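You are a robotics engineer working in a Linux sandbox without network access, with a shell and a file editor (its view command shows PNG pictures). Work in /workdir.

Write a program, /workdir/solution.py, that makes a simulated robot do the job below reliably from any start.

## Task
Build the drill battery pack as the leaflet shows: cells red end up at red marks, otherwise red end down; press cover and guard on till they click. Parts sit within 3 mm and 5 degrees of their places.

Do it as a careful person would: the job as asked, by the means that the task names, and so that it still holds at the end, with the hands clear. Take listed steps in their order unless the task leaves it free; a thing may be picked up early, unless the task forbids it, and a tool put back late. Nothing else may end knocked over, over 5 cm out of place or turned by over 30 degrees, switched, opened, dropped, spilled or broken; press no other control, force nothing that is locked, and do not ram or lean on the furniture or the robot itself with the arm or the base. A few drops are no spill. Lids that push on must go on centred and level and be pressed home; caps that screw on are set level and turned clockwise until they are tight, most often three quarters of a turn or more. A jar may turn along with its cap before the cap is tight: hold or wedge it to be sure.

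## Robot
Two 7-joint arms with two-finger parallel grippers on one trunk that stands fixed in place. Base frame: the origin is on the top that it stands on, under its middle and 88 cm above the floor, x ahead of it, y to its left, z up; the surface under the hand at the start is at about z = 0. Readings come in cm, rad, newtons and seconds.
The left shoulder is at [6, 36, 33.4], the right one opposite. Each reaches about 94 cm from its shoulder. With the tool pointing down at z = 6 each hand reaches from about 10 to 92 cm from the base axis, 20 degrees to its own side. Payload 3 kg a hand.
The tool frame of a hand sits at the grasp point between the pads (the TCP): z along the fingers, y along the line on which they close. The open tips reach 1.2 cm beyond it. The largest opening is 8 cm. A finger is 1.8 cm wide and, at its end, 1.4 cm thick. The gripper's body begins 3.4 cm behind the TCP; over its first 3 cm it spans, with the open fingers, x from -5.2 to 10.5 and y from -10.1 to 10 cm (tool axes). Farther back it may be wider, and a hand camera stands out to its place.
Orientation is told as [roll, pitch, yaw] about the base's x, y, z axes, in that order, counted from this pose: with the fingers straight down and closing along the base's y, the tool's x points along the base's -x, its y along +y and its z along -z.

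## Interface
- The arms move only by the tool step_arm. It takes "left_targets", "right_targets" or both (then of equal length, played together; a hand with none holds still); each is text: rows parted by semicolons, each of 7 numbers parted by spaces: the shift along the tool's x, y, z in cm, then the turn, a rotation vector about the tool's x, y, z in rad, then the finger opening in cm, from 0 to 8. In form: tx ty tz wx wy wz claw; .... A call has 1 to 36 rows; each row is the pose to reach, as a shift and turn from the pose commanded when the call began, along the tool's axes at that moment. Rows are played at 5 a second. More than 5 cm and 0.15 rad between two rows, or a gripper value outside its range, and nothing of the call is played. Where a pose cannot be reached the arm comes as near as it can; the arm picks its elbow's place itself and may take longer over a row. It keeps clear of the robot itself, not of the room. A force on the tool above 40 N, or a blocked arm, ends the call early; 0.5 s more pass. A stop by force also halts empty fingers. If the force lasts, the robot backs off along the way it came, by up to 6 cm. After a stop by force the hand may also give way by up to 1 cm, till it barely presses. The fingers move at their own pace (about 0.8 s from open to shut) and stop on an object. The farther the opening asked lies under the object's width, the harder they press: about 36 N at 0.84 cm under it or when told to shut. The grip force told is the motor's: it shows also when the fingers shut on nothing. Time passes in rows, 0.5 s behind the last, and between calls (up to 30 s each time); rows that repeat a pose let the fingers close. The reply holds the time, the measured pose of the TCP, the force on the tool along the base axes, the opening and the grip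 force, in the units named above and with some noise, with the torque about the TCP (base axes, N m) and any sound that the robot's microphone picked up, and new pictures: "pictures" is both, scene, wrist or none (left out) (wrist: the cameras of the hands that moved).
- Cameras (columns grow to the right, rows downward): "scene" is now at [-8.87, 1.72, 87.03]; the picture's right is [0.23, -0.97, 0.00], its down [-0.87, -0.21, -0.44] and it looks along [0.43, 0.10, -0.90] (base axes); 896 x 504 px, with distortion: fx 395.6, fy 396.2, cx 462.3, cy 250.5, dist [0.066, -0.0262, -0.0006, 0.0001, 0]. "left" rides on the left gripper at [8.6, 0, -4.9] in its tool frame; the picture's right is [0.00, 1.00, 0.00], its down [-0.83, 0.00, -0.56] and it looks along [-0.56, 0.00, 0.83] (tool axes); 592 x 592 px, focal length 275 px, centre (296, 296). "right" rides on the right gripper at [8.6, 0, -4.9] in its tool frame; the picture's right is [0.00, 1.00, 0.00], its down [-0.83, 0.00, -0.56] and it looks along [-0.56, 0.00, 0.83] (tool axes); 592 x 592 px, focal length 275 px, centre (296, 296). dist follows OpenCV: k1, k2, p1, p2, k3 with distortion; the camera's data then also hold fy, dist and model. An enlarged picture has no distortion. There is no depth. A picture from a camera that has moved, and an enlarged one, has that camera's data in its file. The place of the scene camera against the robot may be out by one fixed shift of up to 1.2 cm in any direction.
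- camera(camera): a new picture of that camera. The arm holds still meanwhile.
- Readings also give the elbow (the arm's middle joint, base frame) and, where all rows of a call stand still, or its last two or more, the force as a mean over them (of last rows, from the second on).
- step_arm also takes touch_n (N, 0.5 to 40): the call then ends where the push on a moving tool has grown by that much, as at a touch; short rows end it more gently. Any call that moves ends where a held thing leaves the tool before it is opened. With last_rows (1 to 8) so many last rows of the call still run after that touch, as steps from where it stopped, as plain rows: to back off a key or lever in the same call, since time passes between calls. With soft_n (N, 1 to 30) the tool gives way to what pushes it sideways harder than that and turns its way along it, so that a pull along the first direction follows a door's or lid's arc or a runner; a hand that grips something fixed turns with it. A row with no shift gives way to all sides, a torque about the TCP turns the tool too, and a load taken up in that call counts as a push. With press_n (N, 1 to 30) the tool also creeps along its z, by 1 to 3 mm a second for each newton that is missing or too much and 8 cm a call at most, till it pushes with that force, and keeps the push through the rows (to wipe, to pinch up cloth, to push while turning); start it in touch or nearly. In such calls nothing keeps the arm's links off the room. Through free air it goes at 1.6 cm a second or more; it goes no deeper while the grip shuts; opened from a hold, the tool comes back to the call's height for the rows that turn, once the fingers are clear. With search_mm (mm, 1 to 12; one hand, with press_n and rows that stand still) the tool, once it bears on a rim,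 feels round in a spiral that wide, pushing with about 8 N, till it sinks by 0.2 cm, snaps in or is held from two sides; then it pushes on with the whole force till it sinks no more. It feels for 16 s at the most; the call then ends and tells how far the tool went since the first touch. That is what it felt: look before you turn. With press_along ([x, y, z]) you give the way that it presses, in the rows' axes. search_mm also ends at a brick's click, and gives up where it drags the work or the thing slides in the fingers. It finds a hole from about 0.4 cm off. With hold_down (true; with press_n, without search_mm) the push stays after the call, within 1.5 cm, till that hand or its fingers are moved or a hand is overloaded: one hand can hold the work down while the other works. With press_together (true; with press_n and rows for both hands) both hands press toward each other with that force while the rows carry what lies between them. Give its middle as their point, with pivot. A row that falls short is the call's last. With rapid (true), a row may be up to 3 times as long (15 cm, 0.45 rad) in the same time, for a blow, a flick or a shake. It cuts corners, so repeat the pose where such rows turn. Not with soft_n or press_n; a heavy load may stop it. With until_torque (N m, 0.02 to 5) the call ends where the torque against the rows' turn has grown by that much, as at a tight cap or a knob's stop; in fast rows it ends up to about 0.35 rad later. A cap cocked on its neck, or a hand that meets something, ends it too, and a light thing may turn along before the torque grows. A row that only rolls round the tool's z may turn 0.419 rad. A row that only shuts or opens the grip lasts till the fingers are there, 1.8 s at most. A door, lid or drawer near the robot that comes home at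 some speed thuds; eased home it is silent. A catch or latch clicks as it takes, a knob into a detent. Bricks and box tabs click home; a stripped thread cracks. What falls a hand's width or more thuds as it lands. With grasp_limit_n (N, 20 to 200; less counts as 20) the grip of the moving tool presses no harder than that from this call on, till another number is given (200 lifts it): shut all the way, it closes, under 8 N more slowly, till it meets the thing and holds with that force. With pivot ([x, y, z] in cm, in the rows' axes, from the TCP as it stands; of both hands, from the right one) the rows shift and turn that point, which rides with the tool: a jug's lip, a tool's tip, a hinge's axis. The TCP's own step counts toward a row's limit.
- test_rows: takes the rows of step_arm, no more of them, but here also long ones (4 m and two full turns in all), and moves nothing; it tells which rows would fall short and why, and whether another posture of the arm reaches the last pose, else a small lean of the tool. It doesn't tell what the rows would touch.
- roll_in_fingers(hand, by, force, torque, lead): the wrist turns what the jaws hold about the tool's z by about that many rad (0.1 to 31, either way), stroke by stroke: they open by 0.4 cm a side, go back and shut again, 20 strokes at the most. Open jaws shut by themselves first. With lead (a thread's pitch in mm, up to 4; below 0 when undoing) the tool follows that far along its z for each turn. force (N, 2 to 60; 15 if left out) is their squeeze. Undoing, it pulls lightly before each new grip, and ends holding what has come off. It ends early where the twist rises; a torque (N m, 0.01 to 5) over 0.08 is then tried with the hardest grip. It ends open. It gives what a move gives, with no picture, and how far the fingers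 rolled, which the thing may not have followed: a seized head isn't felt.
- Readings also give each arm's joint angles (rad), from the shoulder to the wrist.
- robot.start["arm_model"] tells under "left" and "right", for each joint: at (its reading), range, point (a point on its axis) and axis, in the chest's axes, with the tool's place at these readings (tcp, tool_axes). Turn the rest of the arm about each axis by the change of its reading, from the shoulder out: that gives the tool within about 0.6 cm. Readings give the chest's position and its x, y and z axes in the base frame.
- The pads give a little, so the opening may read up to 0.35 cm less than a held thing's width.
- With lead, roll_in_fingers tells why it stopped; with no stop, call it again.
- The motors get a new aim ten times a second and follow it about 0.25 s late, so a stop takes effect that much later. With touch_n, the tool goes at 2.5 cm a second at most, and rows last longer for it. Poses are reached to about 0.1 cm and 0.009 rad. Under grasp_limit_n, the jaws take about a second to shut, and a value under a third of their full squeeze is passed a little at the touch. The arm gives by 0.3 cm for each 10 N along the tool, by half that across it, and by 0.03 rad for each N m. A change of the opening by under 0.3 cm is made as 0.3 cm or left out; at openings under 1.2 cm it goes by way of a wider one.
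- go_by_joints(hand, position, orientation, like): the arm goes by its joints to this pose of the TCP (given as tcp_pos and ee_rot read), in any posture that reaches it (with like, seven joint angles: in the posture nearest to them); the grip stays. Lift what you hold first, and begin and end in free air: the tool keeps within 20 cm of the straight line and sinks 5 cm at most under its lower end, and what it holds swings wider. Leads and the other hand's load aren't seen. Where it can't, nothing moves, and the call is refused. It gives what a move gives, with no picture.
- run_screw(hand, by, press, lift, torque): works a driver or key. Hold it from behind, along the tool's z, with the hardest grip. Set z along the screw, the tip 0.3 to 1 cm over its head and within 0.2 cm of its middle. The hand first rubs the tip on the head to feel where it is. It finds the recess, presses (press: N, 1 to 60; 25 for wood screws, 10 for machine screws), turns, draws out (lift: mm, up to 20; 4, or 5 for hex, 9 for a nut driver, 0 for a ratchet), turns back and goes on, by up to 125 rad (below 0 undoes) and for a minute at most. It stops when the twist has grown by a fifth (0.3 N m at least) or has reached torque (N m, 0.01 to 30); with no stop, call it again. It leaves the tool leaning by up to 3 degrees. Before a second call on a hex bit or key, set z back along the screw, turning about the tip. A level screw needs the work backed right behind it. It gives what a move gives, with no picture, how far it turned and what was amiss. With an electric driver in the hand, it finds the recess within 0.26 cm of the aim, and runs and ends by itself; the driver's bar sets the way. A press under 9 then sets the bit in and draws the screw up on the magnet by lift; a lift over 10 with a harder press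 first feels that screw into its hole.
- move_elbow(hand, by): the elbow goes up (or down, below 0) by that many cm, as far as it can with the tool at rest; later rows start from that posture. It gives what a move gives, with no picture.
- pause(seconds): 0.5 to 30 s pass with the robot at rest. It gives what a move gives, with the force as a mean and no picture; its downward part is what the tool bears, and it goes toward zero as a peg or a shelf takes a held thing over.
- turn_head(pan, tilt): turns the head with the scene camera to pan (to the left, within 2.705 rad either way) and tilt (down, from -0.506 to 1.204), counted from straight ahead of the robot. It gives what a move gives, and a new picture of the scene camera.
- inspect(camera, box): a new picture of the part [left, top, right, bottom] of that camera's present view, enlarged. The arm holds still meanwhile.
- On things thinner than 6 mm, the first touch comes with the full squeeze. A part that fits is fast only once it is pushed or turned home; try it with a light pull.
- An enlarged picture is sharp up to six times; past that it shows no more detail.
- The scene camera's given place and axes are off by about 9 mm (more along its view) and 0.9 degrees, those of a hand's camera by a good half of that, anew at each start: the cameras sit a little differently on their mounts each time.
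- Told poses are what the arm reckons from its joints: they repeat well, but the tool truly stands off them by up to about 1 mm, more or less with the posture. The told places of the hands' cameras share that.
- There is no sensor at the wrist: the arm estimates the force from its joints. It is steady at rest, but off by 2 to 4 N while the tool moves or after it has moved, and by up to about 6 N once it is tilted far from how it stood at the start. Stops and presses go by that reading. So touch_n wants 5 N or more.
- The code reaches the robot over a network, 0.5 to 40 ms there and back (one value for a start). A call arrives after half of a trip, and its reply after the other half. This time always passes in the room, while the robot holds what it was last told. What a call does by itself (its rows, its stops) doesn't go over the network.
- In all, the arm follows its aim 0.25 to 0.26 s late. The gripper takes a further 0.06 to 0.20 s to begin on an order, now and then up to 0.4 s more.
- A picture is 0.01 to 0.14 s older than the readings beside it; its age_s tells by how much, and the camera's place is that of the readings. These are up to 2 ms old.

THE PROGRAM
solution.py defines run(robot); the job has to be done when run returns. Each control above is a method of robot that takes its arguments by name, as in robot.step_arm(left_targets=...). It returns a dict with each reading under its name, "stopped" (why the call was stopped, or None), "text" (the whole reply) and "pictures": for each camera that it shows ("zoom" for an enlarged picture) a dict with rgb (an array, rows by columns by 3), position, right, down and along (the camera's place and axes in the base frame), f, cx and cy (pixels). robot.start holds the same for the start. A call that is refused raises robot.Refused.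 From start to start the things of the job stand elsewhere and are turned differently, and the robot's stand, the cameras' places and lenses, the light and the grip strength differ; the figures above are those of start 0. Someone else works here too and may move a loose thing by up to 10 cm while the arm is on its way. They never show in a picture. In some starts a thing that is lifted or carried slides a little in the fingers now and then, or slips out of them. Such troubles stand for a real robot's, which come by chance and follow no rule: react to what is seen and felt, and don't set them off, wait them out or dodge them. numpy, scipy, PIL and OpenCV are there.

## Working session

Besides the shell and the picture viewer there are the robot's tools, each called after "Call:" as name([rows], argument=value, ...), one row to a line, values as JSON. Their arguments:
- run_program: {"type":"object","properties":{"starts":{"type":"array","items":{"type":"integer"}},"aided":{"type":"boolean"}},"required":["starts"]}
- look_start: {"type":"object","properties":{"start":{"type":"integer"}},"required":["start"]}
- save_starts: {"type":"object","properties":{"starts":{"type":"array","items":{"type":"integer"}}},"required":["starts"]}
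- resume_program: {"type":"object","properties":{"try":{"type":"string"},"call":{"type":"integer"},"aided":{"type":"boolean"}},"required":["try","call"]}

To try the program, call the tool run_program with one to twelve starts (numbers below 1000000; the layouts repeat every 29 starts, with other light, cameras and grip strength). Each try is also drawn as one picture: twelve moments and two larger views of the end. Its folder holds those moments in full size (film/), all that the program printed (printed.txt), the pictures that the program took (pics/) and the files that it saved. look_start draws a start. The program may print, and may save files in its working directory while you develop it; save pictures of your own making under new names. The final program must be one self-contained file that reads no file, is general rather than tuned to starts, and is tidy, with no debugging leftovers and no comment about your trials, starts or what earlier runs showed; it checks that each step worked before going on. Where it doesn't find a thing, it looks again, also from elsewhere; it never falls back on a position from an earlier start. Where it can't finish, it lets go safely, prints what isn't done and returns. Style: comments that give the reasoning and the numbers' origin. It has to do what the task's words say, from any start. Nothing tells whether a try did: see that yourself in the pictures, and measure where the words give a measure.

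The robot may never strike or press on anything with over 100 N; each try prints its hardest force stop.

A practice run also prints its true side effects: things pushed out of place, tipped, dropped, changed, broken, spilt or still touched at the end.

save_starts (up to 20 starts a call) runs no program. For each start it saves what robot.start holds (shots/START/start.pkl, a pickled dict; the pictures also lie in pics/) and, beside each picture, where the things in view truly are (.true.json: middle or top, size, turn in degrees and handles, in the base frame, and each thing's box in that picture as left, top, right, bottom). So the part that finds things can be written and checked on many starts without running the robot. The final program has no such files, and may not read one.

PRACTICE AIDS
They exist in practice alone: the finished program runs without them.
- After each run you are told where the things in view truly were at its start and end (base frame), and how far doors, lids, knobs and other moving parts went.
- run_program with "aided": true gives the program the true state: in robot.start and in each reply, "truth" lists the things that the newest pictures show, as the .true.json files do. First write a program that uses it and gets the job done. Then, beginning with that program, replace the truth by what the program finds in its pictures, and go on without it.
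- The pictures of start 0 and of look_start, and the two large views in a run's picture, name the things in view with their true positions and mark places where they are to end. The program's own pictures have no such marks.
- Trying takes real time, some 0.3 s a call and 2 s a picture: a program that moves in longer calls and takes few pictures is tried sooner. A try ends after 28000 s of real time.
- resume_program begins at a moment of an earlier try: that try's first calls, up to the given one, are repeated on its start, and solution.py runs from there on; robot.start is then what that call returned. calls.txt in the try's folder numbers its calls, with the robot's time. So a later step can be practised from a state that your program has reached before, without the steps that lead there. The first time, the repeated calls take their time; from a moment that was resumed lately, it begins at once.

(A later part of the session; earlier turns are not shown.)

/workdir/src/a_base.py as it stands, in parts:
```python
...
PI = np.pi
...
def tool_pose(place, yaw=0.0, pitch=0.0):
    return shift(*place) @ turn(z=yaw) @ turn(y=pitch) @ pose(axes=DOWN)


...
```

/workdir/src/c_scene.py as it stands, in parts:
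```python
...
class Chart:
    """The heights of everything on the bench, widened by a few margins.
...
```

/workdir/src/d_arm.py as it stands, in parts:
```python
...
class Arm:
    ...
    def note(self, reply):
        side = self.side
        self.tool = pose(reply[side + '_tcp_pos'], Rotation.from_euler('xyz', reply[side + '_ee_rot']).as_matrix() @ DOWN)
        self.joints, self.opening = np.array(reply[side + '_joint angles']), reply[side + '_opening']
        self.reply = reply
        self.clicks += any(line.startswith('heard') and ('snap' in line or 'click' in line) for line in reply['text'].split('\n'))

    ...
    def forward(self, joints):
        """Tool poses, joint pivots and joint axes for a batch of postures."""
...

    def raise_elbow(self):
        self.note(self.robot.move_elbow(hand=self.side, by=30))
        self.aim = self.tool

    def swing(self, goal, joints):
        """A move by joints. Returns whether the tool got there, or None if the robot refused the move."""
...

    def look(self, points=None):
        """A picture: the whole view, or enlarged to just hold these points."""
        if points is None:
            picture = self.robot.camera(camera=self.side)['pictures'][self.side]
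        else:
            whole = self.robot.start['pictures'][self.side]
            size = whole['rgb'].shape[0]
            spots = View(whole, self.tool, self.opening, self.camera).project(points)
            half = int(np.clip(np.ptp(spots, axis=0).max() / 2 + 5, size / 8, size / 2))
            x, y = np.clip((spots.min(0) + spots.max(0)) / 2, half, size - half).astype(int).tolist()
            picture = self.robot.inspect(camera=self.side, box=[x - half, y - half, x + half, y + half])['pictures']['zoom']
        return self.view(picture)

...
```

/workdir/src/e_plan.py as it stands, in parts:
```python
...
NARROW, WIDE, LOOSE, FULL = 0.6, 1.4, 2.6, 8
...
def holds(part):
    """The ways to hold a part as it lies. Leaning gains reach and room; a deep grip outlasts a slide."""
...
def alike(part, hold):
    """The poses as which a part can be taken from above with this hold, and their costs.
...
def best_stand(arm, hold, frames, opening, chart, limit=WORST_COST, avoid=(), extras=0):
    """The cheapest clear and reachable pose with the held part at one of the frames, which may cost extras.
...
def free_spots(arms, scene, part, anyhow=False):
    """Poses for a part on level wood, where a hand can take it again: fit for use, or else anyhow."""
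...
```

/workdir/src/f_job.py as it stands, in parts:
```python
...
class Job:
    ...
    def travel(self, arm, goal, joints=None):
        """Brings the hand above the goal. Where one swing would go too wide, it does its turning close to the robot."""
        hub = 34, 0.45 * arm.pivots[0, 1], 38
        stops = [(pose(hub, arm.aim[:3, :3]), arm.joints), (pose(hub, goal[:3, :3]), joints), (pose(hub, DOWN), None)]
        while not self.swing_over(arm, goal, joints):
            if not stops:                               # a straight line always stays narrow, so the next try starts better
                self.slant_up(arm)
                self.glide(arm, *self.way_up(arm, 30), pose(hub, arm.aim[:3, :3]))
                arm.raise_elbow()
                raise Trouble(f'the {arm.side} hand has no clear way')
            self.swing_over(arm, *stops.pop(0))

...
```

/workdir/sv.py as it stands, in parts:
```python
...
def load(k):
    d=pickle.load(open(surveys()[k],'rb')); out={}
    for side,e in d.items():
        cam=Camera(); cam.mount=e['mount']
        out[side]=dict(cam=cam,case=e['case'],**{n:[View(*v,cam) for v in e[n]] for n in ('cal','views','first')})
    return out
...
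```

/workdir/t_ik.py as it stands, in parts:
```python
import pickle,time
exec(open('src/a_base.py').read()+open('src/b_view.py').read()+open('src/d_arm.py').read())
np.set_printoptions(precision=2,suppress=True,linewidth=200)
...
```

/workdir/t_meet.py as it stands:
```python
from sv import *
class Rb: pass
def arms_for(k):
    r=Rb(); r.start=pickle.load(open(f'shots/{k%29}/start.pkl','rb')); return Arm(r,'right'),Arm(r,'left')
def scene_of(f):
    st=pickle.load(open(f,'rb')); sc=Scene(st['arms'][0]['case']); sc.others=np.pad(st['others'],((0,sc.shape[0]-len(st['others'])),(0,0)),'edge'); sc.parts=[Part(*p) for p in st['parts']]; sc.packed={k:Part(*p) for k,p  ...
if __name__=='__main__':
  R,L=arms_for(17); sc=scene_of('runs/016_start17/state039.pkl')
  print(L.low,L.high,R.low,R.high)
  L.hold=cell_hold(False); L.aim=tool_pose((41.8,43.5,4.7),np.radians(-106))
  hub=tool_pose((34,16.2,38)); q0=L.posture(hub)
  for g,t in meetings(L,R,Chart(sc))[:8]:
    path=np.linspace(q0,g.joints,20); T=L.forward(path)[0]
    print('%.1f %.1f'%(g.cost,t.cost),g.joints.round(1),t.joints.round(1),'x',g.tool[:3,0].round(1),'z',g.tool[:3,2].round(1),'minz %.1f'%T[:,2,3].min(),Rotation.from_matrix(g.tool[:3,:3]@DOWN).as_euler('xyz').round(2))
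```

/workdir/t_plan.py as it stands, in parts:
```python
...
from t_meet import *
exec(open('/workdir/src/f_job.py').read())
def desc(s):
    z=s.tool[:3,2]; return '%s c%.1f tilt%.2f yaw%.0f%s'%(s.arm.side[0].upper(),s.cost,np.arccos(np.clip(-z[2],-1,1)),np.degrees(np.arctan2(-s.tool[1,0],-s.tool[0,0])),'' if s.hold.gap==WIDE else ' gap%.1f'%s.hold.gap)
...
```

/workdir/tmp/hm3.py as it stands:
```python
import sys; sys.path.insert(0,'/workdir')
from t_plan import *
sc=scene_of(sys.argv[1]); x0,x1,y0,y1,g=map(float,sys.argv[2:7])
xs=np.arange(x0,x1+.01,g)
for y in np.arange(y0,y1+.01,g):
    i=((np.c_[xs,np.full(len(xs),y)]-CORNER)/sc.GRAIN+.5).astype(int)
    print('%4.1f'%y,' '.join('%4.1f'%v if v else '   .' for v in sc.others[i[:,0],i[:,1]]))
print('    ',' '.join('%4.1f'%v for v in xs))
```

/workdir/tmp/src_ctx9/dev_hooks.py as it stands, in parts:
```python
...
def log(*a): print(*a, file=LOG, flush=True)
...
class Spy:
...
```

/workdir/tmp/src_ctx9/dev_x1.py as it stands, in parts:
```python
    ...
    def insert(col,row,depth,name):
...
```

View /workdir/runs/039_start195/film.png

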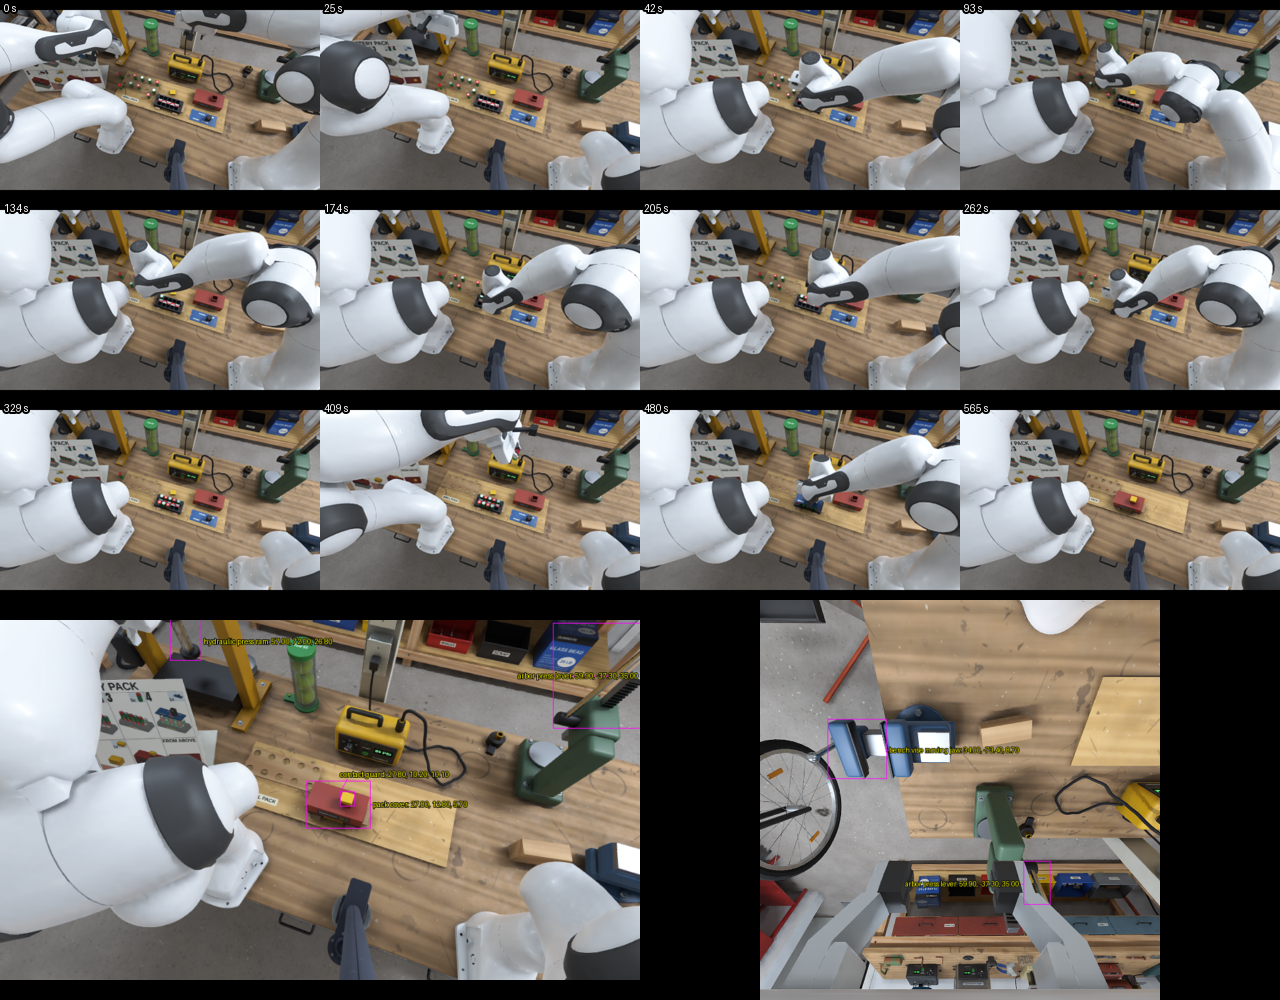

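```bash
cd /workdir && python - <<'E'
import json
d=json.load(open('shots/21/pics/'+[f for f in __import__('os').listdir('shots/21/pics') if 'scene.true' in f][0]))
for t in d.get('things',d): print(t)
E
grep -n "STEP (-2, 1)" -A22 runs/039_start195/log.txt | cut -c1-330; ls runs/039_start195/film; cat runs/039_start195/calls.txt | head -3
```

```text
{'name': 'pack cell', 'centre': [28.7, 45.6, 3.1], 'size': [2.2, 2.2, 4.3], 'yaw': -27.0, 'tilt': 0, 'foot_top_z': [0.9, 5.2], 'box': [497, 324, 507, 346]}
{'name': 'pack cell', 'centre': [32.3, 39.6, 3.1], 'size': [2.2, 2.2, 4.3], 'yaw': 90.0, 'tilt': 180, 'foot_top_z': [0.9, 5.2], 'box': [508, 312, 518, 331]}
{'name': 'pack cell', 'centre': [32.3, 34.4, 3.1], 'size': [2.2, 2.2, 4.3], 'yaw': -90.0, 'tilt': 0, 'foot_top_z': [0.9, 5.2], 'box': [525, 306, 535, 325]}
{'name': 'pack cell', 'centre': [28.3, 26.2, 3.1], 'size': [2.2, 2.2, 4.3], 'yaw': -114.0, 'tilt': 0, 'foot_top_z': [0.9, 5.2], 'box': [562, 304, 573, 324]}
{'name': 'pack cell', 'centre': [32.3, 24.0, 3.1], 'size': [2.2, 2.2, 4.3], 'yaw': 90.0, 'tilt': 180, 'foot_top_z': [0.9, 5.2], 'box': [557, 296, 567, 314]}
{'name': 'pack cell', 'centre': [37.0, 49.4, 2.2], 'size': [2.2, 2.2, 4.3], 'yaw': -168.0, 'tilt': 0, 'foot_top_z': [0.0, 4.3], 'box': [462, 318, 472, 339]}
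{'name': 'pack cell', 'centre': [38.5, 39.6, 3.1], 'size': [2.2, 2.2, 4.3], 'yaw': -90.0, 'tilt': 0, 'foot_top_z': [0.9, 5.2], 'box': [492, 302, 502, 320]}
{'name': 'pack cell', 'centre': [38.5, 34.4, 3.1], 'size': [2.2, 2.2, 4.3], 'yaw': 90.0, 'tilt': 180, 'foot_top_z': [0.9, 5.2], 'box': [509, 297, 518, 313]}
{'name': 'pack cell', 'centre': [38.5, 29.2, 3.1], 'size': [2.2, 2.2, 4.3], 'yaw': 90.0, 'tilt': 180, 'foot_top_z': [0.9, 5.2], 'box': [525, 292, 535, 308]}
{'name': 'pack cell', 'centre': [38.5, 24.0, 3.1], 'size': [2.2, 2.2, 4.3], 'yaw': -90.0, 'tilt': 0, 'foot_top_z': [0.9, 5.2], 'box': [540, 288, 550, 305]}
{'name': 'link plate', 'centre': [26.0, -9.2, 3.2], 'size': [15.4, 6.8, 4.5], 'yaw': -90.0, 'tilt': 0, 'foot_top_z': [0.9, 5.4], 'box': [652, 273, 696, 303]}
{'name': 'pack cover', 'centre': [37.4, -9.2, 4.5], 'size': [17.1, 8.3, 7.2], 'yaw': -90.0, 'tilt': 0, 'foot_top_z': [0.9, 8.1], 'box': [652, 258, 666, 280]}
{'name': 'contact guard', 'centre': [36.2, 12.9, 1.7], 'size': [3.4, 3.0, 1.5], 'yaw': -75.0, 'tilt': 0, 'foot_top_z': [0.9, 2.4], 'box': [574, 290, 589, 300]}
{'name': 'tire inflator air chuck', 'centre': [54.0, 2.0, 14.3], 'size': [2.5, 2.5, 3.6], 'yaw': -90.0, 'tilt': 0, 'foot_top_z': [12.5, 16.1], 'box': [562, 221, 572, 236]}
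{'name': 'tire inflator plug', 'centre': [69.7, 15.0, 20.0], 'size': [2.8, 3.2, 3.4], 'yaw': -90.0, 'tilt': 90, 'foot_top_z': [18.4, 21.6], 'box': [494, 200, 507, 216]}
{'name': 'tire inflator', 'centre': [53.8, 10.0, 8.2], 'size': [22.0, 11.3, 16.3], 'yaw': -90.0, 'tilt': 0, 'foot_top_z': [0.0, 16.3], 'handles': [[54.0, 13.0, 15.5]], 'box': [507, 226, 585, 290]}
43:STEP (-2, 1) after call 39 cpu 38
44- route 0.5 cell [38.6 29.2  3. ] [ 0. -0. -1.] r c0.1 tilt0.00 yaw-22 gap 1.4 -> r c0.4 tilt0.00 yaw0
45-  #40 86.4 go_b r [38.56 29.22 16.  ] o8.00 F [1.8, 0.7, 0.2] q [ 1.1  0.8 -0.   1.4  0.   1.   1.5]  
46-  #41 87.5 step r [38.6  29.17 10.41] o3.56 F [1.9, 0.0, 1.1] q [ 1.1  0.8 -0.   1.4  0.   0.9  1.5]  
47-  #42 camera
48-  refit 0.80 [-0.008 -0.047  0.011] [-0.001  0.001  0.001]
49-  #44 91.2 step r [38.58 29.15  4.42] o3.56 F [-1.4, 0.8, 0.3] q [ 1.1  0.9 -0.   1.4  0.   0.8  1.5] {'touch_n': 8} 
50-  #45 92.5 step r [38.56 29.16  4.45] o2.19 F [-1.1, 0.5, 0.7] q [ 1.1  0.9 -0.   1.4  0.   0.8  1.5]  
51-  #47 94.2 step r [38.56 29.16 16.  ] o2.19 F [0.3, 1.7, -2.6] q [ 1.1  0.7 -0.   1.4  0.   1.   1.5]  
52-  #48 96.0 go_b r [29.91 18.25 15.97] o2.19 F [0.3, -0.3, 0.1] q [ 1.1  0.4  0.   2.1 -0.   0.7  1.2]  
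53-  #49 97.2 step r [29.94 18.29 10.86] o2.19 F [-0.4, 1.0, -1.7] q [ 1.1  0.5  0.   2.1 -0.   0.6  1.2]  
54-  #50 inspect
55-  held 0.92 (2) [ 0.212 -0.017 -0.148] [-0.001 -0.01  -0.   ]
56-  #51 100.2 step r [30.11 18.3   6.72] o2.19 F [-1.1, -0.4, 1.2] q [ 1.1  0.6  0.   2.  -0.   0.6  1.2] {'touch_n': 8} stopped in row 12 (right hand): the force on the tool changed by as much as was asked; the commanded pose now lies on the row's line, as far along as the tool got
57-  lowered 2.00 [ 0.074 -0.004 -2.003  0.003 -0.001 -0.002]
58-  #52 118.8 step r [29.96 18.02  4.81] o2.19 F [-6.8, -4.3, 9.1] q [ 1.1  0.6  0.   2.  -0.   0.5  1.2] {'press_n': 10, 'search_mm': 3} the right tool went since the first touch: [-0.12, -0.33, -0.02]
59-  pushed None part z 0.24 [0.09, -0.11, 0.17]
60-  #53 120.3 step r [29.96 17.98  4.81] o2.78 F [0.0, -1.2, 0.0] q [ 1.1  0.6  0.   2.  -0.   0.5  1.2]  
61-  #54 122.1 step r [30.17 17.99 15.69] o2.78 F [0.8, -0.2, 1.3] q [ 1.1  0.4  0.   2.1 -0.   0.7  1.1]  
62-STEP (-1, 1) after call 54 cpu 39
63- route 0.5 cell [28.3 26.2  3. ] [ 0. -0.  1.] r c0.3 tilt0.00 yaw112 gap 1.4 -> r c0.2 tilt0.00 yaw90
64-  #56 123.5 step r [30.15 18.   15.96] o2.78 F [0.9, -0.4, 0.5] q [ 1.1  0.4  0.   2.1 -0.   0.7  1.1]  
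65-  #57 126.5 go_b r [28.39 26.28 15.94] o2.78 F [1.2, 0.2, -0.4] q [ 1.   0.6  0.3  1.8 -0.2  0.9 -0.6]  
00_0s.png
01_25s.png
02_42s.png
03_93s.png
04_134s.png
05_174s.png
06_205s.png
07_262s.png
08_329s.png
09_409s.png
10_480s.png
11_565s.png
1 1.6 s step_arm
2 3.6 s go_by_joints
3 6.6 s go_by_joints
```

```bash
cd /workdir && cat > tmp/hs3.py <<'E'
import glob,re,numpy as np
for kind in ('plate','cover','guard'):
  print(kind)
  for f in sorted(glob.glob('runs/03[89]_*/log.txt')):
    route=None; held=None; out=[]
    for l in open(f):
        if l.startswith(' route'): route=l; held=None
        m=re.match(r'  held (\S+) \(\d+\) \[(.*?)\] \[(.*?)\]',l)
        if m: held=(m[1],np.array(m[2].split(),float).round(2),np.array(m[3].split(),float).round(3))
        m=re.match(r'  lowered (\S+) \[(.*?)\]',l)
        if m and route and ' %s '%kind in route and held:
            a=re.findall(r'([lr]) c\S+ tilt(\S+) yaw(\S+)',route); print('  ',f[14:17],*a[1],*held,m[1])
E
python tmp/hs3.py; python t_sv.py runs/039_start206; python tmp/hm3.py tmp/st/start206/state.pkl 43 55 -4 24 1;  python t_why2.py 206 44.4 13.6
```

```text
plate
   178 r 0.00 90 0.85 [0.05 0.02 0.09] [ 0.001  0.019 -0.004] -0.03
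   179 l 0.25 -0 0.81 [-0.05  0.03  0.12] [-0.012 -0.003 -0.001] -0.05
   180 r 0.25 0 0.84 [ 0.01 -0.03 -0.01] [ 0.005 -0.012  0.001] 0.88
   185 l 0.00 0 0.85 [ 0.02  0.09 -0.05] [ 0.016 -0.004  0.009] 0.94
   186 l 0.25 -90 0.94 [-0.01 -0.02  0.07] [ 0.001  0.008 -0.001] 0.00
   189 r 0.00 0 0.89 [-0.04 -0.05 -0.04] [-0.005 -0.005 -0.003] 0.96
   190 l 0.00 0 0.84 [ 0.05 -0.04 -0.05] [-0.002 -0.001 -0.001] 0.13
   191 r 0.25 90 0.96 [-0.04  0.    0.04] [ 0.    -0.003  0.002] -0.04
   195 r 0.25 0 0.81 [-0.    0.02  0.04] [-0.008  0.002 -0.009] 0.95
   196 r 0.00 -0 0.77 [ 0.03 -0.02  0.04] [0.002 0.    0.002] -0.05
   197 r 0.45 90 0.92 [-0.06  0.03  0.13] [-0.002  0.041 -0.006] 0.97
   198 r 0.65 -180 0.90 [ 0.02  0.04 -0.02] [-0.001  0.    -0.   ] 0.03
   210 r 0.45 -180 0.75 [-0.08  0.05  0.01] [-0.011 -0.014  0.001] -0.08
   212 l 0.25 -0 0.79 [0.   0.01 0.03] [-0.007 -0.007 -0.001] -0.04
   213 l 0.00 -0 0.87 [ 0.02 -0.01  0.02] [-0.004  0.    -0.003] -0.06
   217 l 0.25 -90 0.89 [0.03 0.   0.12] [-0.002  0.014  0.002] -0.08
   218 r 0.00 -180 0.79 [ 0.09  0.03 -0.02] [ 0.005 -0.005  0.   ] 0.83
   221 l 0.00 -180 0.87 [0.04 0.04 0.  ] [0.002 0.001 0.005] -0.07
cover
   178 r 0.00 -0 0.92 [ 0.01  0.02 -0.03] [-0.002  0.004 -0.003] 0.02
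   179 r 0.00 -0 0.96 [-0.02 -0.    0.01] [-0.005  0.001  0.002] -0.02
   180 r 0.00 0 0.88 [ 0.04 -0.02 -0.05] [-0.002 -0.    -0.003] 2.87
   185 r 0.00 0 0.87 [ 0.01  0.03 -0.02] [-0.     0.003 -0.004] 0.04
   186 r 0.00 -0 0.93 [-0.03  0.01 -0.04] [ 0.001  0.005 -0.001] 0.02
   189 r 0.00 0 0.95 [ 0.06 -0.03 -0.03] [ 0.004  0.004 -0.002] 0.06
   190 r 0.00 0 0.94 [ 0.06 -0.02 -0.02] [-0.002  0.005 -0.001] 0.03
   191 r 0.00 0 0.83 [ 0.02 -0.02 -0.02] [ 0.     0.002 -0.001] 0.01
   195 r 0.00 0 0.86 [-0.04 -0.05  0.02] [0.001 0.006 0.   ] 3.00
   196 r 0.00 -0 0.95 [ 0.01 -0.03 -0.03] [ 0.001 -0.001  0.001] -0.02
   197 r 0.00 0 0.95 [-0.01 -0.01 -0.05] [ 0.002  0.006 -0.003] 2.85
   198 r 0.00 0 0.93 [-0.01  0.02 -0.01] [-0.002 -0.002 -0.002] 0.04
   210 r 0.00 0 0.94 [ 0.    0.01 -0.01] [ 0.001 -0.001 -0.   ] 0.01
   212 l 0.25 -90 0.93 [ 0.02 -0.   -0.02] [ 0.001 -0.004 -0.005] 0.06
   213 l 0.00 180 0.96 [ 0.02  0.02 -0.05] [ 0.001  0.001 -0.002] 0.02
   217 r 0.00 -0 0.96 [-0.06 -0.02 -0.02] [-0.002 -0.004  0.001] 0.05
   218 r 0.25 0 0.91 [ 0.03 -0.01 -0.07] [-0.002  0.004  0.002] 0.09
   221 r 0.00 0 0.89 [-0.02  0.01 -0.07] [-0.001 -0.001 -0.   ] 0.05
guard
   178 l 0.75 -90 1.00 [ 0.03  0.   -0.03] [ 0.004  0.007 -0.003] 0.06
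   179 l 0.25 180 0.41 [0. 0. 0.] [0. 0. 0.] -0.03
   179 r 0.00 -0 0.75 [0. 0. 0.] [0. 0. 0.] -0.08
   179 r 0.00 -0 0.76 [0. 0. 0.] [0. 0. 0.] -0.02
   179 r 0.00 -0 1.00 [ 0.01 -0.02 -0.01] [-0.001 -0.02  -0.001] -0.00
   180 r 0.65 0 1.00 [-0.   -0.02  0.04] [ 0.006  0.007 -0.003] 0.09
   185 r 0.25 90 1.00 [-0.1   0.03  0.05] [ 0.003 -0.005 -0.001] -0.01
   186 l 0.25 -0 1.00 [-0.01 -0.01  0.  ] [-0.002 -0.011  0.   ] 0.11
   189 r 0.00 -180 1.00 [ 0.   -0.   -0.04] [ 0.    -0.013 -0.   ] 0.08
   190 r 0.25 0 1.00 [ 0.03 -0.02 -0.04] [ 0.002 -0.007 -0.001] 0.05
   191 r 0.00 90 1.00 [ 0.02 -0.   -0.05] [ 0.001 -0.005  0.001] 0.01
   195 r 0.25 0 1.00 [-0.01 -0.03 -0.01] [-0.002 -0.021  0.   ] 0.58
   196 l 0.25 -0 1.00 [ 0.08  0.05 -0.1 ] [-0.001 -0.012  0.001] 0.43
   197 r 0.00 90 1.00 [ 0.06  0.   -0.08] [ 0.002 -0.007 -0.001] 0.29
   198 r 0.25 90 1.00 [ 0.01  0.02 -0.04] [ 0.002 -0.007 -0.001] 0.07
   210 r 0.25 0 1.00 [ 0.04  0.01 -0.09] [ 0.    -0.009 -0.   ] -0.11
   212 r 0.00 90 1.00 [-0.   -0.03  0.2 ] [-0.    -0.004 -0.   ] 0.34
   213 r 0.25 -0 1.00 [ 0.16 -0.    0.01] [-0.    -0.06  -0.001] 0.11
   217 r 0.00 180 1.00 [ 0.07 -0.02 -0.06] [-0.002 -0.009  0.001] 0.06
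   218 l 0.25 -90 1.00 [ 0.04 -0.01 -0.04] [-0.003 -0.013  0.003] 0.15
   221 r 0.45 90 1.00 [-0.02 -0.    0.01] [ 0.002 -0.008 -0.002] 0.05Traceback (most recent call last):
  File "/workdir/t_sv.py", line 27, in <module>
    for d in sys.argv[1:]: replay(d)
                           ~~~~~~^^^
  File "/workdir/t_sv.py", line 19, in replay
    views=first+job.calibrate(job.left)+job.calibrate(job.right)
                ~~~~~~~~~~~~~^^^^^^^^^^
TypeError: Job.calibrate() missing 1 required positional argument: 'lift'
Traceback (most recent call last):
  File "/workdir/tmp/hm3.py", line 3, in <module>
    sc=scene_of(sys.argv[1]); x0,x1,y0,y1,g=map(float,sys.argv[2:7])
  File "/workdir/t_meet.py", line 6, in scene_of
    st=pickle.load(open(f,'rb')); sc=Scene(st['arms'][0]['case']); sc.others=np.pad(st['others'],((0,sc.shape[0]-len(st['others'])),(0,0)),'edge'); sc.parts=[Part(*p) for p in st['parts']]; sc.packed={k:Part(*p) for k,p in st['done'].items()}; return sc
                   ~~~~^^^^^^^^
FileNotFoundError: [Errno 2] No such file or directory: 'tmp/st/start206/state.pkl'
Traceback (most recent call last):
  File "/workdir/t_why2.py", line 24, in <module>
    k=sys.argv[1]; sc=scene_of(f'tmp/st/start{k}/state.pkl' if k.isdigit() else k); x,y=map(float,sys.argv[2:4]); arms=arms_for(int(k if k.isdigit() else k.split('start')[1].split('/')[0]))
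                      ~~~~~~~~^^^^^^^^^^^^^^^^^^^^^^^^^^^^^^^^^^^^^^^^^^^^^^^^^^^^
  File "/workdir/t_meet.py", line 6, in scene_of
    st=pickle.load(open(f,'rb')); sc=Scene(st['arms'][0]['case']); sc.others=np.pad(st['others'],((0,sc.shape[0]-len(st['others'])),(0,0)),'edge'); sc.parts=[Part(*p) for p in st['parts']]; sc.packed={k:Part(*p) for k,p in st['done'].items()}; return sc
                   ~~~~^^^^^^^^
FileNotFoundError: [Errno 2] No such file or directory: 'tmp/st/start206/state.pkl'
```

```bash
cd /workdir && sed -i 's/job.calibrate(job.left)+job.calibrate(job.right)/job.calibrate(job.left,0)+job.calibrate(job.right,0)/' t_sv.py && python t_sv.py runs/039_start206; python tmp/hm3.py tmp/st/start206/state.pkl 43 60 -4 24 1;  python t_why2.py 206 44.4 13.6 | cut -c1-250
```

```text
206 3 True [-0.5, 0.6] co0.84 pl0.89 gu0.81 0.80 0.76 0.75 0.76 0.59 0.70 0.65 0.78 0.78 0.61 0.31 0.12 0.70 0.30 0.29 0.31 0.32 40s
-4.0    .    .    .    .    .    .    .    .    .    .    . 33.0 33.0  3.5  2.5  0.8    .    .
-3.0    .    .    .    .    .    .    .    .    .    .    .    .  4.2  3.8  2.2    .    .    .
-2.0    .    .    .    .    .    .    .    .    .  7.2  7.2  6.8  5.2  3.8  2.5    .    .    .
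-1.0    .    .    .    .    .    .    . 12.0 12.0 12.0 12.0 12.0 11.0 11.0  9.8 12.0 11.0  9.8
 0.0    .    .    .    .    .    . 13.0 13.0 13.0 13.0 13.0 12.0 18.0 18.0 13.0 13.0 12.0 11.0
 1.0    .    .    .    .    .    . 14.0 13.0 14.0 14.0 13.0 17.0 33.0 11.0 13.0 13.0 12.0 11.0
 2.0    .    .    .    .    . 15.0 15.0 14.0 14.0 14.0 17.0 18.0 17.0 14.0 14.0 14.0 12.0 11.0
 3.0    .    .    .    .    . 16.0 16.0 16.0 16.0 15.0 17.0 17.0 15.0 15.0 17.0 14.0 12.0 11.0
 4.0    .    .    .    .    . 16.0 17.0 17.0 15.0 15.0 18.0 17.0 15.0 18.0 18.0 13.0 12.0 11.0
 5.0    .    .    .    .    . 17.0 17.0 17.0 17.0 16.0 18.0 17.0 33.0 33.0 18.0 13.0 12.0 11.0
 6.0    .    .    .    .    . 17.0 18.0 18.0 17.0 16.0 18.0 16.0 33.0 33.0 18.0 13.0 12.0 11.0
 7.0    .    .    .    .    . 17.0 18.0 17.0 17.0 18.0 17.0 16.0 33.0 33.0 18.0 14.0 12.0 11.0
 8.0    .    .    .    .    .    . 33.0 33.0 18.0 18.0 17.0 17.0 16.0 33.0 14.0 13.0 13.0 11.0
 9.0    .    .    .    .    .  8.0 18.0 18.0 18.0 18.0 17.0 17.0 16.0 15.0 14.0 14.0 13.0 11.0
10.0    .    .    .    .    .  9.2 18.0 16.0 33.0 33.0 18.0 17.0 16.0 15.0 14.0 14.0 13.0 12.0
11.0    .    .    .    .    .  7.2 33.0 33.0 33.0 33.0 17.0 17.0 16.0 15.0 15.0 14.0 13.0 11.0
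12.0    .    .    .    .    .    . 33.0 33.0 33.0 33.0 18.0 17.0 16.0 15.0 15.0 14.0 13.0 11.0
13.0    .    .    .    .    .    . 33.0 33.0 33.0 33.0 18.0 17.0 16.0 15.0 15.0 14.0 13.0 11.0
14.0    .    .    .    .  6.8  6.8 33.0 33.0 33.0 33.0 18.0 17.0 16.0 18.0 17.0 14.0 13.0 11.0
15.0    .    .    .    .  7.8  8.2 33.0 33.0 33.0 33.0 18.0 17.0 33.0 18.0 15.0 14.0 13.0 11.0
16.0    .    .    .    .  7.5  9.0 33.0 33.0 33.0 33.0 18.0 33.0 33.0 18.0 15.0 14.0 13.0 11.0
17.0    .    .    .    .    .  9.5 18.0 33.0 33.0 33.0 18.0 33.0 33.0 18.0 15.0 14.0 13.0 11.0
18.0    .    .    .    .    .    . 17.0 17.0 17.0 17.0 17.0 17.0 16.0 15.0 14.0 13.0 13.0 11.0
19.0    .    .    .    .    .    . 15.0 15.0 15.0 15.0 15.0 14.0 15.0 15.0 14.0 13.0 12.0 11.0
20.0    .    .    .    .    .    . 13.0 13.0 13.0 13.0 14.0 14.0 33.0 14.0 14.0 13.0 12.0    .
21.0    .    .    .    .    .    . 11.0 12.0 12.0 12.0 12.0 12.0 33.0 12.0 12.0 12.0 33.0    .
22.0    .    .    .    .    .    .    .    .    .    .    .    . 33.0    .    .    .    .    .
23.0    .    .    .    .    .    .    .    .    .    .    .    .    .    .    .    . 33.0 33.0
24.0    .    .    .    .    .    .    .    .    .    .    .    .    .    .    .    . 33.0 33.0
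     43.0 44.0 45.0 46.0 47.0 48.0 49.0 50.0 51.0 52.0 53.0 54.0 55.0 56.0 57.0 58.0 59.0 60.0
9.9 hold 7.9+1.0 gap 2.6 [43.8 13.5  2.8] z [ 0.33  0.08 -0.94] x [-0.9 -0.2 -0.3] fing 3 {'cam': 3, 'box': 3, 'flange': 3, 'body': 3} r crowd 0.0 strain 0.1 link 3 | l crowd 0.0 strain 0.3 link 4
10.5 hold 5.2+2.2 gap 2.6 [44.5 13.7  2.6] z [ 0.43  0.05 -0.9 ] x [-0.9 -0.1 -0.4] fing 3 {'cam': 2, 'box': 2, 'flange': 4, 'body': 3} r crowd 0.0 strain 0.3 link 3 | l crowd 0.0 strain 0.5 link 3
10.7 hold 5.2+1.0 gap 2.6 [44.5 13.7  2.6] z [ 0.42  0.1  -0.9 ] x [-0.9 -0.2 -0.4] fing 1 {'cam': 2, 'box': 2, 'flange': 4, 'body': 3} r crowd 0.0 strain 0.3 link 3 | l crowd 0.0 strain 0.3 link 3
10.9 hold 6.9+1.0 gap 2.6 [43.8 13.5  2.5] z [ 0.33  0.08 -0.94] x [-0.9 -0.2 -0.3] fing 3 {'cam': 3, 'box': 2, 'flange': 3, 'body': 3} r crowd 0.0 strain 0.1 link 3 | l crowd 0.0 strain 0.3 link 4
11.2 hold 7.9+2.2 gap 2.6 [43.8 13.6  2.8] z [ 0.34  0.04 -0.94] x [-0.9 -0.1 -0.3] fing 3 {'cam': 3, 'box': 3, 'flange': 3, 'body': 3} r crowd 0.0 strain 0.1 link 3 | l crowd 0.0 strain 0.2 link 4
11.5 hold 6.2+2.2 gap 2.6 [44.5 13.7  2.8] z [ 0.43  0.05 -0.9 ] x [-0.9 -0.1 -0.4] fing 3 {'cam': 2, 'box': 2, 'flange': 4, 'body': 3} r crowd 0.0 strain 0.3 link 4 | l crowd 0.0 strain 0.4 link 4
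11.6 hold 8.2+0.2 gap 2.6 [43.8 13.4  2.8] z [ 0.41  0.14 -0.9 ] x [-0.9 -0.3 -0.4] fing 3 {'cam': 2, 'box': 3, 'flange': 5, 'body': 2} r crowd 0.0 strain 0.3 link 3 | l crowd 0.0 strain 0.5 link 4
11.7 hold 6.2+1.0 gap 2.6 [44.5 13.7  2.8] z [ 0.42  0.1  -0.9 ] x [-0.9 -0.2 -0.4] fing 1 {'cam': 3, 'box': 2, 'flange': 4, 'body': 3} r crowd 0.0 strain 0.3 link 3 | l crowd 0.0 strain 0.3 link 4
11.7 hold 9.6+1.0 gap 2.6 [43.1 13.3  2.8] z [ 0.33  0.08 -0.94] x [-0.9 -0.2 -0.3] fing 3 {'cam': 3, 'box': 3, 'flange': 4, 'body': 3} r crowd 0.0 strain 0.1 link 3 | l crowd 0.0 strain 0.3 link 4
12.2 hold 6.9+2.2 gap 2.6 [43.8 13.6  2.5] z [ 0.34  0.04 -0.94] x [-0.9 -0.1 -0.3] fing 3 {'cam': 3, 'box': 2, 'flange': 3, 'body': 3} r crowd 0.0 strain 0.1 link 3 | l crowd 0.0 strain 0.2 link 4
12.3 hold 8.2+1.0 gap 2.6 [43.8 13.5  2.8] z [ 0.42  0.1  -0.9 ] x [-0.9 -0.2 -0.4] fing 3 {'cam': 2, 'box': 3, 'flange': 5, 'body': 3} r crowd 0.0 strain 0.3 link 4 | l crowd 0.0 strain 0.3 link 4
12.7 hold 8.6+1.0 gap 2.6 [43.1 13.3  2.5] z [ 0.33  0.08 -0.94] x [-0.9 -0.2 -0.3] fing 3 {'cam': 2, 'box': 3, 'flange': 4, 'body': 3} r crowd 0.0 strain 0.1 link 3 | l crowd 0.0 strain 0.3 link 4
12.9 hold 9.6+2.2 gap 2.6 [43.1 13.5  2.8] z [ 0.34  0.04 -0.94] x [-0.9 -0.1 -0.3] fing 3 {'cam': 3, 'box': 3, 'flange': 4, 'body': 3} r crowd 0.0 strain 0.1 link 3 | l crowd 0.0 strain 0.2 link 4
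13.5 hold 8.2+2.2 gap 2.6 [43.8 13.6  2.8] z [ 0.43  0.05 -0.9 ] x [-0.9 -0.1 -0.4] fing 3 {'cam': 2, 'box': 3, 'flange': 5, 'body': 3} r crowd 0.0 strain 0.3 link 4 | l crowd 0.0 strain 0.5 link 4
```

```bash
cd /workdir && python t_plan.py 206; cat > tmp/p1.py <<'E'
import sys; sys.path.insert(0,'/workdir')
from t_plan import *
k=int(sys.argv[1]); sc=scene_of(f'tmp/st/start{k}/state.pkl'); arms=arms_for(k); part=[p for p in sc.parts if p.kind=='guard'][0]
spots=free_spots(arms,sc,part,True); print(np.unique(np.array(spots)[:,:3,3].round(1),axis=0)); ch=Chart(sc)
rows=[]
for h in holds(part):
    if h.gap!=LOOSE: continue
    fr,ex=alike(part,h)
    for a in arms[:1]:
        p=best_stand(a,h,fr,h.opening,ch,20,(),np.array(ex))
        if p.arm and p.cost+h.cost<14:
            q=best_stand(a,h,spots,h.width+.3,ch); print('%.1f'%h.cost,desc(p),p.tool[:3,3].round(1),desc(q) if q.arm else None, q.tool[:3,3].round(1) if q.arm else '')
E
python tmp/p1.py 206
```

```text
3 24s
   17.9 guard (44,14 lying) L c7.0 tilt0.25 yaw2 gap2.6 -> L c1.5 tilt0.25 yaw-0 SIDE [-2.2  0.9  0. ] [14s]
     aside at [24.8 -1.1  0.9] z [-0. -0.  1.]
   -- 0s
   4.9 cell (32,45) L c1.5 tilt0.45 yaw-45 -> L c2.6 tilt0.45 yaw-90 [0s]
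   -- 1s
[[ 24.8  -1.1   0.9]
 [ 24.8  -1.1   2.4]
 [ 30.7 -26.6   0. ]
 [ 30.7 -26.6   1.5]
 [ 46.9  33.4   0. ]
 [ 46.9  33.4   1.5]
 [ 46.9  39.4   0. ]
 [ 46.9  39.4   1.5]]
6.9 R c4.2 tilt0.35 yaw13 gap2.6 [43.8 13.5  2.5] None 
8.6 R c4.2 tilt0.35 yaw13 gap2.6 [43.1 13.3  2.5] None 
7.9 R c2.2 tilt0.35 yaw13 gap2.6 [43.8 13.5  2.8] None 
9.6 R c2.2 tilt0.35 yaw13 gap2.6 [43.1 13.3  2.8] R c8.5 tilt0.35 yaw-90 gap2.6 [24.8  0.4  3.2]
5.2 R c5.6 tilt0.45 yaw7 gap2.6 [44.5 13.7  2.6] None 
6.2 R c5.6 tilt0.45 yaw7 gap2.6 [44.5 13.7  2.8] None 
8.2 R c3.6 tilt0.45 yaw19 gap2.6 [43.8 13.4  2.8] None 
```

```bash
cd /workdir && cat src/dev_x11.py; ls runs | tail -40 | tr '\n' ' '; python - <<'E'
from t_meet import *
R,L=arms_for(3); print(L.low,L.high)
for a in (L,R):
  for q in ([.8,0,0,1.9,0,1.24,.8],[.8-2.7,0,2.7,1.9,0,1.24,.8],[.8,0,0,2,0,1.14,0]): print(a.forward(np.array([q]))[0][0][:3].round(2).tolist())
E
```

```text
def run(robot):
    job = Job(Spy(robot)); arm = job.left
    for a in job.arms: a.glide(shift(x=38 - a.aim[0, 3]) @ a.aim, pace=4)
    job.park(job.right)
    for y, z in ((10.4, 5.45), (10.3, 5.6), (10.5, 5.3), (10.6, 5.8), (11, 5.5)):
        arm.grip = 2.86
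        arm.swing(tool_pose((25.71, y, 30), PI / 2), np.array([1.4, -0.8, -0.4, 2.8, -0.3, 1.1, -3.5]))
        arm.glide(at_height(arm.aim, 11.23))
        arm.glide(at_height(arm.aim, z), pace=.45, touch_n=8)
        arm.set_grip(2.5)
        if not arm.glide(at_height(arm.aim, 16), pace=2) : break
    log('state', arm.joints, arm.can_glide(at_height(arm.aim, 30)))
    for yaw in (0, .5, -.5):
        for up in (0, 3, 8):
            out = []
            for way in spun(np.eye(4), 8):
                first = pose(arm.aim[:3, 3] + 6 * way[:3, 0] + (0, 0, up), turn(z=yaw)[:3, :3] @ arm.aim[:3, :3])
                out.append(int(arm.can_glide(first)) + int(arm.can_glide(first, at_height(first, 30))))
            log('yaw', yaw, 'up', up, out)
        first = arm.aim @ turn(z=-yaw); log(' in place', arm.can_glide(first), arm.can_glide(first, at_height(first, 30)), arm.can_glide(at_height(first, 16)))
    for by in (30, -5, -10):
        r = robot.move_elbow(hand='left', by=by); arm.note(r); arm.aim = arm.tool
        log('elbow', by, arm.joints, r['left_elbow'], r['text'][:200].replace('\n', '|'), arm.can_glide(at_height(arm.aim, 30)))
034_start0 034_start10 034_start16 034_start17 034_start4 034_start7 034_start8 034_start9 035_start0 035_start11 035_start12 035_start4 035_start5 035_start6 036_start4 037_start4 038_start178 038_start179 038_start180 038_start181 038_start183 038_start184 038_start185 038_start186 038_start189 038_start190 038_start191 038_start192 039_start195 039_start196 039_start197 039_start198 039_start199 039_start206 039_start210 039_start212 039_start213 039_start217 039_start218 039_start221 [-2.862 -1.728 -2.862  0.105 -2.862 -0.576 -3.648] [2.862 1.728 2.862 3.037 2.862 3.124 2.077]
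[[-1.0, -0.0, 0.0, 45.09], [-0.0, 1.0, -0.0, -4.21], [-0.0, -0.0, -1.0, 39.71]]
[[-1.0, -0.0, 0.0, 45.1], [-0.0, 1.0, -0.0, -4.21], [-0.0, -0.0, -1.0, 39.71]]
[[-0.7, 0.72, 0.0, 44.63], [0.72, 0.7, -0.0, -3.75], [-0.0, -0.0, -1.0, 35.84]]
[[-1.0, -0.0, 0.0, 45.09], [-0.0, 1.0, 0.0, 4.26], [-0.0, 0.0, -1.0, 39.71]]
[[-1.0, -0.0, 0.0, 45.09], [-0.0, 1.0, 0.0, 4.25], [-0.0, 0.0, -1.0, 39.71]]
[[-0.7, -0.72, 0.0, 44.63], [-0.72, 0.7, 0.0, 3.79], [-0.0, -0.0, -1.0, 35.84]]
```

```bash
cd /workdir && python - <<'E'
import re
def sub(f,a,b):
    s=open(f).read(); assert s.count(a)==1,(f,a,s.count(a)); open(f,'w').write(s.replace(a,b))
sub('src/d_arm.py','''    def raise_elbow(self):
        self.note(self.robot.move_elbow(hand=self.side, by=30))
        self.aim = self.tool

''','')
sub('src/d_arm.py','''    def look(self, points=None):''','''    def untwist(self):
        """Undoes the twist that straight moves may wind into the upper arm, and that no ordinary swing takes out.

        With the upper arm upright, joints 1 and 3 turn against each other while the hand hangs still, at (45, 4, 40).
        """
        for twist in (self.joints[2], 0):
            joints = np.clip((0.8 - twist, 0, twist, 1.9, 0, PI - 1.9, self.joints[6]), self.low + 0.1, self.high - 0.1)
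            self.swing(self.forward(joints[None])[0][0], joints)

    def look(self, points=None):''')
sub('src/f_job.py','arm.raise_elbow()','arm.untwist()')
E
cat > src/dev_x12.py <<'E'


def run(robot):
    full = pickle.load(open('/workdir/shots/3/start.pkl', 'rb'))
    for k in full: robot.start.setdefault(k, full[k])
    job = Job(Spy(robot)); arm = job.left; arm.grip = 0
    log(arm.joints, arm.tool[:3, 3])
    arm.untwist()
    log(arm.joints, arm.tool[:3, 3], arm.opening)
    job.travel(arm, tool_pose((34, 16, 38)))
    log(arm.joints, arm.tool[:3, 3], arm.opening)
E
./build.sh src/dev_hooks.py src/dev_x12.py; sed -n 76,92p runs/039_start206/calls.txt
```

```text
2059 solution.py
76 178.4 s step_arm
77 178.5 s test_rows
78 181.6 s step_arm
79 182.8 s test_rows
80 184.5 s step_arm
81 185.8 s move_elbow
82 186.1 s test_rows
83 187.2 s step_arm
84 188.4 s test_rows
85 189.7 s step_arm
86 190.7 s move_elbow
87 191.0 s test_rows
88 192.1 s step_arm
89 193.2 s test_rows
90 194.5 s step_arm
91 195.4 s move_elbow
92 195.7 s test_rows
```

Call:
resume_program(try="039_start206", call=80)

```text
start 206: the program ran to its end; ended at 196 s after 8 calls; force stops 0; side effects: wj bp guard is still touched; picture: runs/040_start206/film.png
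truly, at the start (base frame, cm): pack cell middle [32.3, 44.8, 3.1], turned -90.0 degrees; pack cell middle [32.3, 39.6, 3.1], turned 90.0 degrees; pack cell middle [32.3, 34.4, 3.1], turned -90.0 degrees; pack cell middle [32.3, 29.2, 3.1], turned -90.0 degrees; pack cell middle [32.3, 24.0, 3.1], turned 90.0 degrees; pack cell middle [38.5, 44.8, 3.1], turned -90.0 degrees; pack cell middle [38.5, 39.6, 3.1], turned -90.0 degrees; pack cell middle [38.5, 34.4, 3.1], turned 90.0 degrees; pack cell middle [38.5, 29.2, 3.1], turned 90.0 degrees; pack cell middle [36.4, 20.0, 3.1], turned -80.0 degrees; link plate middle [22.8, -16.3, 3.2], turned 88.0 degrees; pack cover middle [37.9, -6.1, 4.5], turned 83.0 degrees; contact guard middle [44.5, 13.7, 1.3], turned -65.0 degrees; tire inflator air chuck middle [54.0, 2.0, 14.3], turned -90.0 degrees; tire inflator plug middle [69.7, 15.0, 20.0], turned -90.0 degrees; hydraulic press ram middle [57.0, 72.0, 26.8], slid to 0.0 (shut 0.0, open 7.0)
truly, at the end (base frame, cm): pack cell middle [32.3, 44.8, 3.1], turned -90.0 degrees; pack cell middle [32.3, 39.6, 3.1], turned 90.0 degrees; pack cell middle [32.3, 34.4, 3.1], turned -90.0 degrees; pack cell middle [32.3, 29.2, 3.1], turned -90.0 degrees; pack cell middle [32.3, 24.0, 3.1], turned 90.0 degrees; pack cell middle [38.5, 44.8, 3.1], turned -90.0 degrees; pack cell middle [38.5, 39.6, 3.1], turned -90.0 degrees; pack cell middle [38.5, 34.4, 3.1], turned 90.0 degrees; pack cell middle [38.5, 29.2, 3.1], turned 90.0 degrees; pack cell middle [36.4, 20.0, 3.1], turned -80.0 degrees; link plate middle [22.8, -16.3, 3.2], turned 88.0 degrees; pack cover middle [37.9, -6.1, 4.5], turned 83.0 degrees; contact guard middle [33.6, 16.0, 35.9], turned -90.0 degrees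; tire inflator air chuck middle [54.0, 2.0, 14.3], turned -90.0 degrees; tire inflator pressure dial middle [47.2, 15.5, 6.0], turned to 0.0 degrees (shut 0.0, open 120.0); tire inflator start button middle [47.9, 10.0, 4.8], slid to -0.0 (shut 0.0, open 0.4)
truly, parts that move: hydraulic press ram slides from 0 (shut) to 70 (open) mm: 0 at the start, 0 to 0 on the way, 0 at the end; tire inflator start button slides from 0 (shut) to 4 (open) mm: -0 at the start, -0 to -0 on the way, -0 at the end; tire inflator pressure dial turns from 0 (shut) to 120 (open) degrees: 0 at the start, 0 to 0 on the way, 0 at the end; bench vise moving jaw slides from -40 (shut) to 59 (open) mm: 0 at the start, 0 to 0 on the way, 0 at the end
```

```bash
cd /workdir && cat runs/040_start206/log.txt | cut -c1-220; grep -l "move_elbow" runs/*/log.txt | tr '\n' ' '
```

```text
[-1.482  1.196  2.485  2.733 -1.049  1.464  1.449] [34.02 16.29 37.98]
  #1 185.9 go_b l [45.1  -4.22 39.73] o3.27 F [-2.2, 3.6, -1.8] q [-1.5 -0.   2.3  1.9 -0.   1.2  1.4]  
  #2 190.4 go_b l [45.09 -4.2  39.73] o3.27 F [-2.0, 3.5, -1.8] q [-1.5  0.   2.3  1.9 -0.   1.2  1.4]  
[-1.525  0.     2.325  1.899 -0.003  1.243  1.45 ] [45.09 -4.2  39.73] 3.27
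  go_by_joints REFUSED it found no way there; nothing moved left [34. 16. 38.] [-0. -0.  0.] [ 0.6 -0.7 -0.   2.6 -0.   1.2  0.6]
  go_by_joints REFUSED it found no way there; nothing moved left [34. 16. 38.] [-0. -0.  0.] [ 0.6 -0.7 -0.   2.6 -0.   1.2  0.6]
  go_by_joints REFUSED it found no way there; nothing moved left [34. 16. 38.] [-0. -0.  0.] [ 0.6 -0.7 -0.   2.6 -0.   1.2  0.6]
  go_by_joints REFUSED it found no way there; nothing moved left [34. 16. 40.] [-0. -0.  0.] [ 0.6 -0.7 -0.   2.5 -0.   1.3  0.6]
  #3 194.0 go_b l [33.98 16.21 38.05] o3.27 F [1.5, 0.1, -1.2] q [-0.3 -0.9  0.7  2.5  0.6  1.4  0.7]  
  #4 196.2 go_b l [34.06 16.   37.97] o3.27 F [-1.2, 1.4, -0.1] q [ 0.6 -0.7 -0.   2.6 -0.   1.2  0.6]  
[ 0.642 -0.675 -0.019  2.574 -0.012  1.246  0.628] [34.06 16.   37.97] 3.27
runs/033_start187/log.txt runs/033_start193/log.txt runs/033_start194/log.txt runs/035_start0/log.txt runs/035_start11/log.txt runs/035_start4/log.txt runs/038_start178/log.txt runs/038_start185/log.txt runs/038_start186/log.txt runs/038_start189/log.txt runs/038_start190/log.txt runs/039_start197/log.txt runs/039_start206/log.txt runs/039_start213/log.txt 
```

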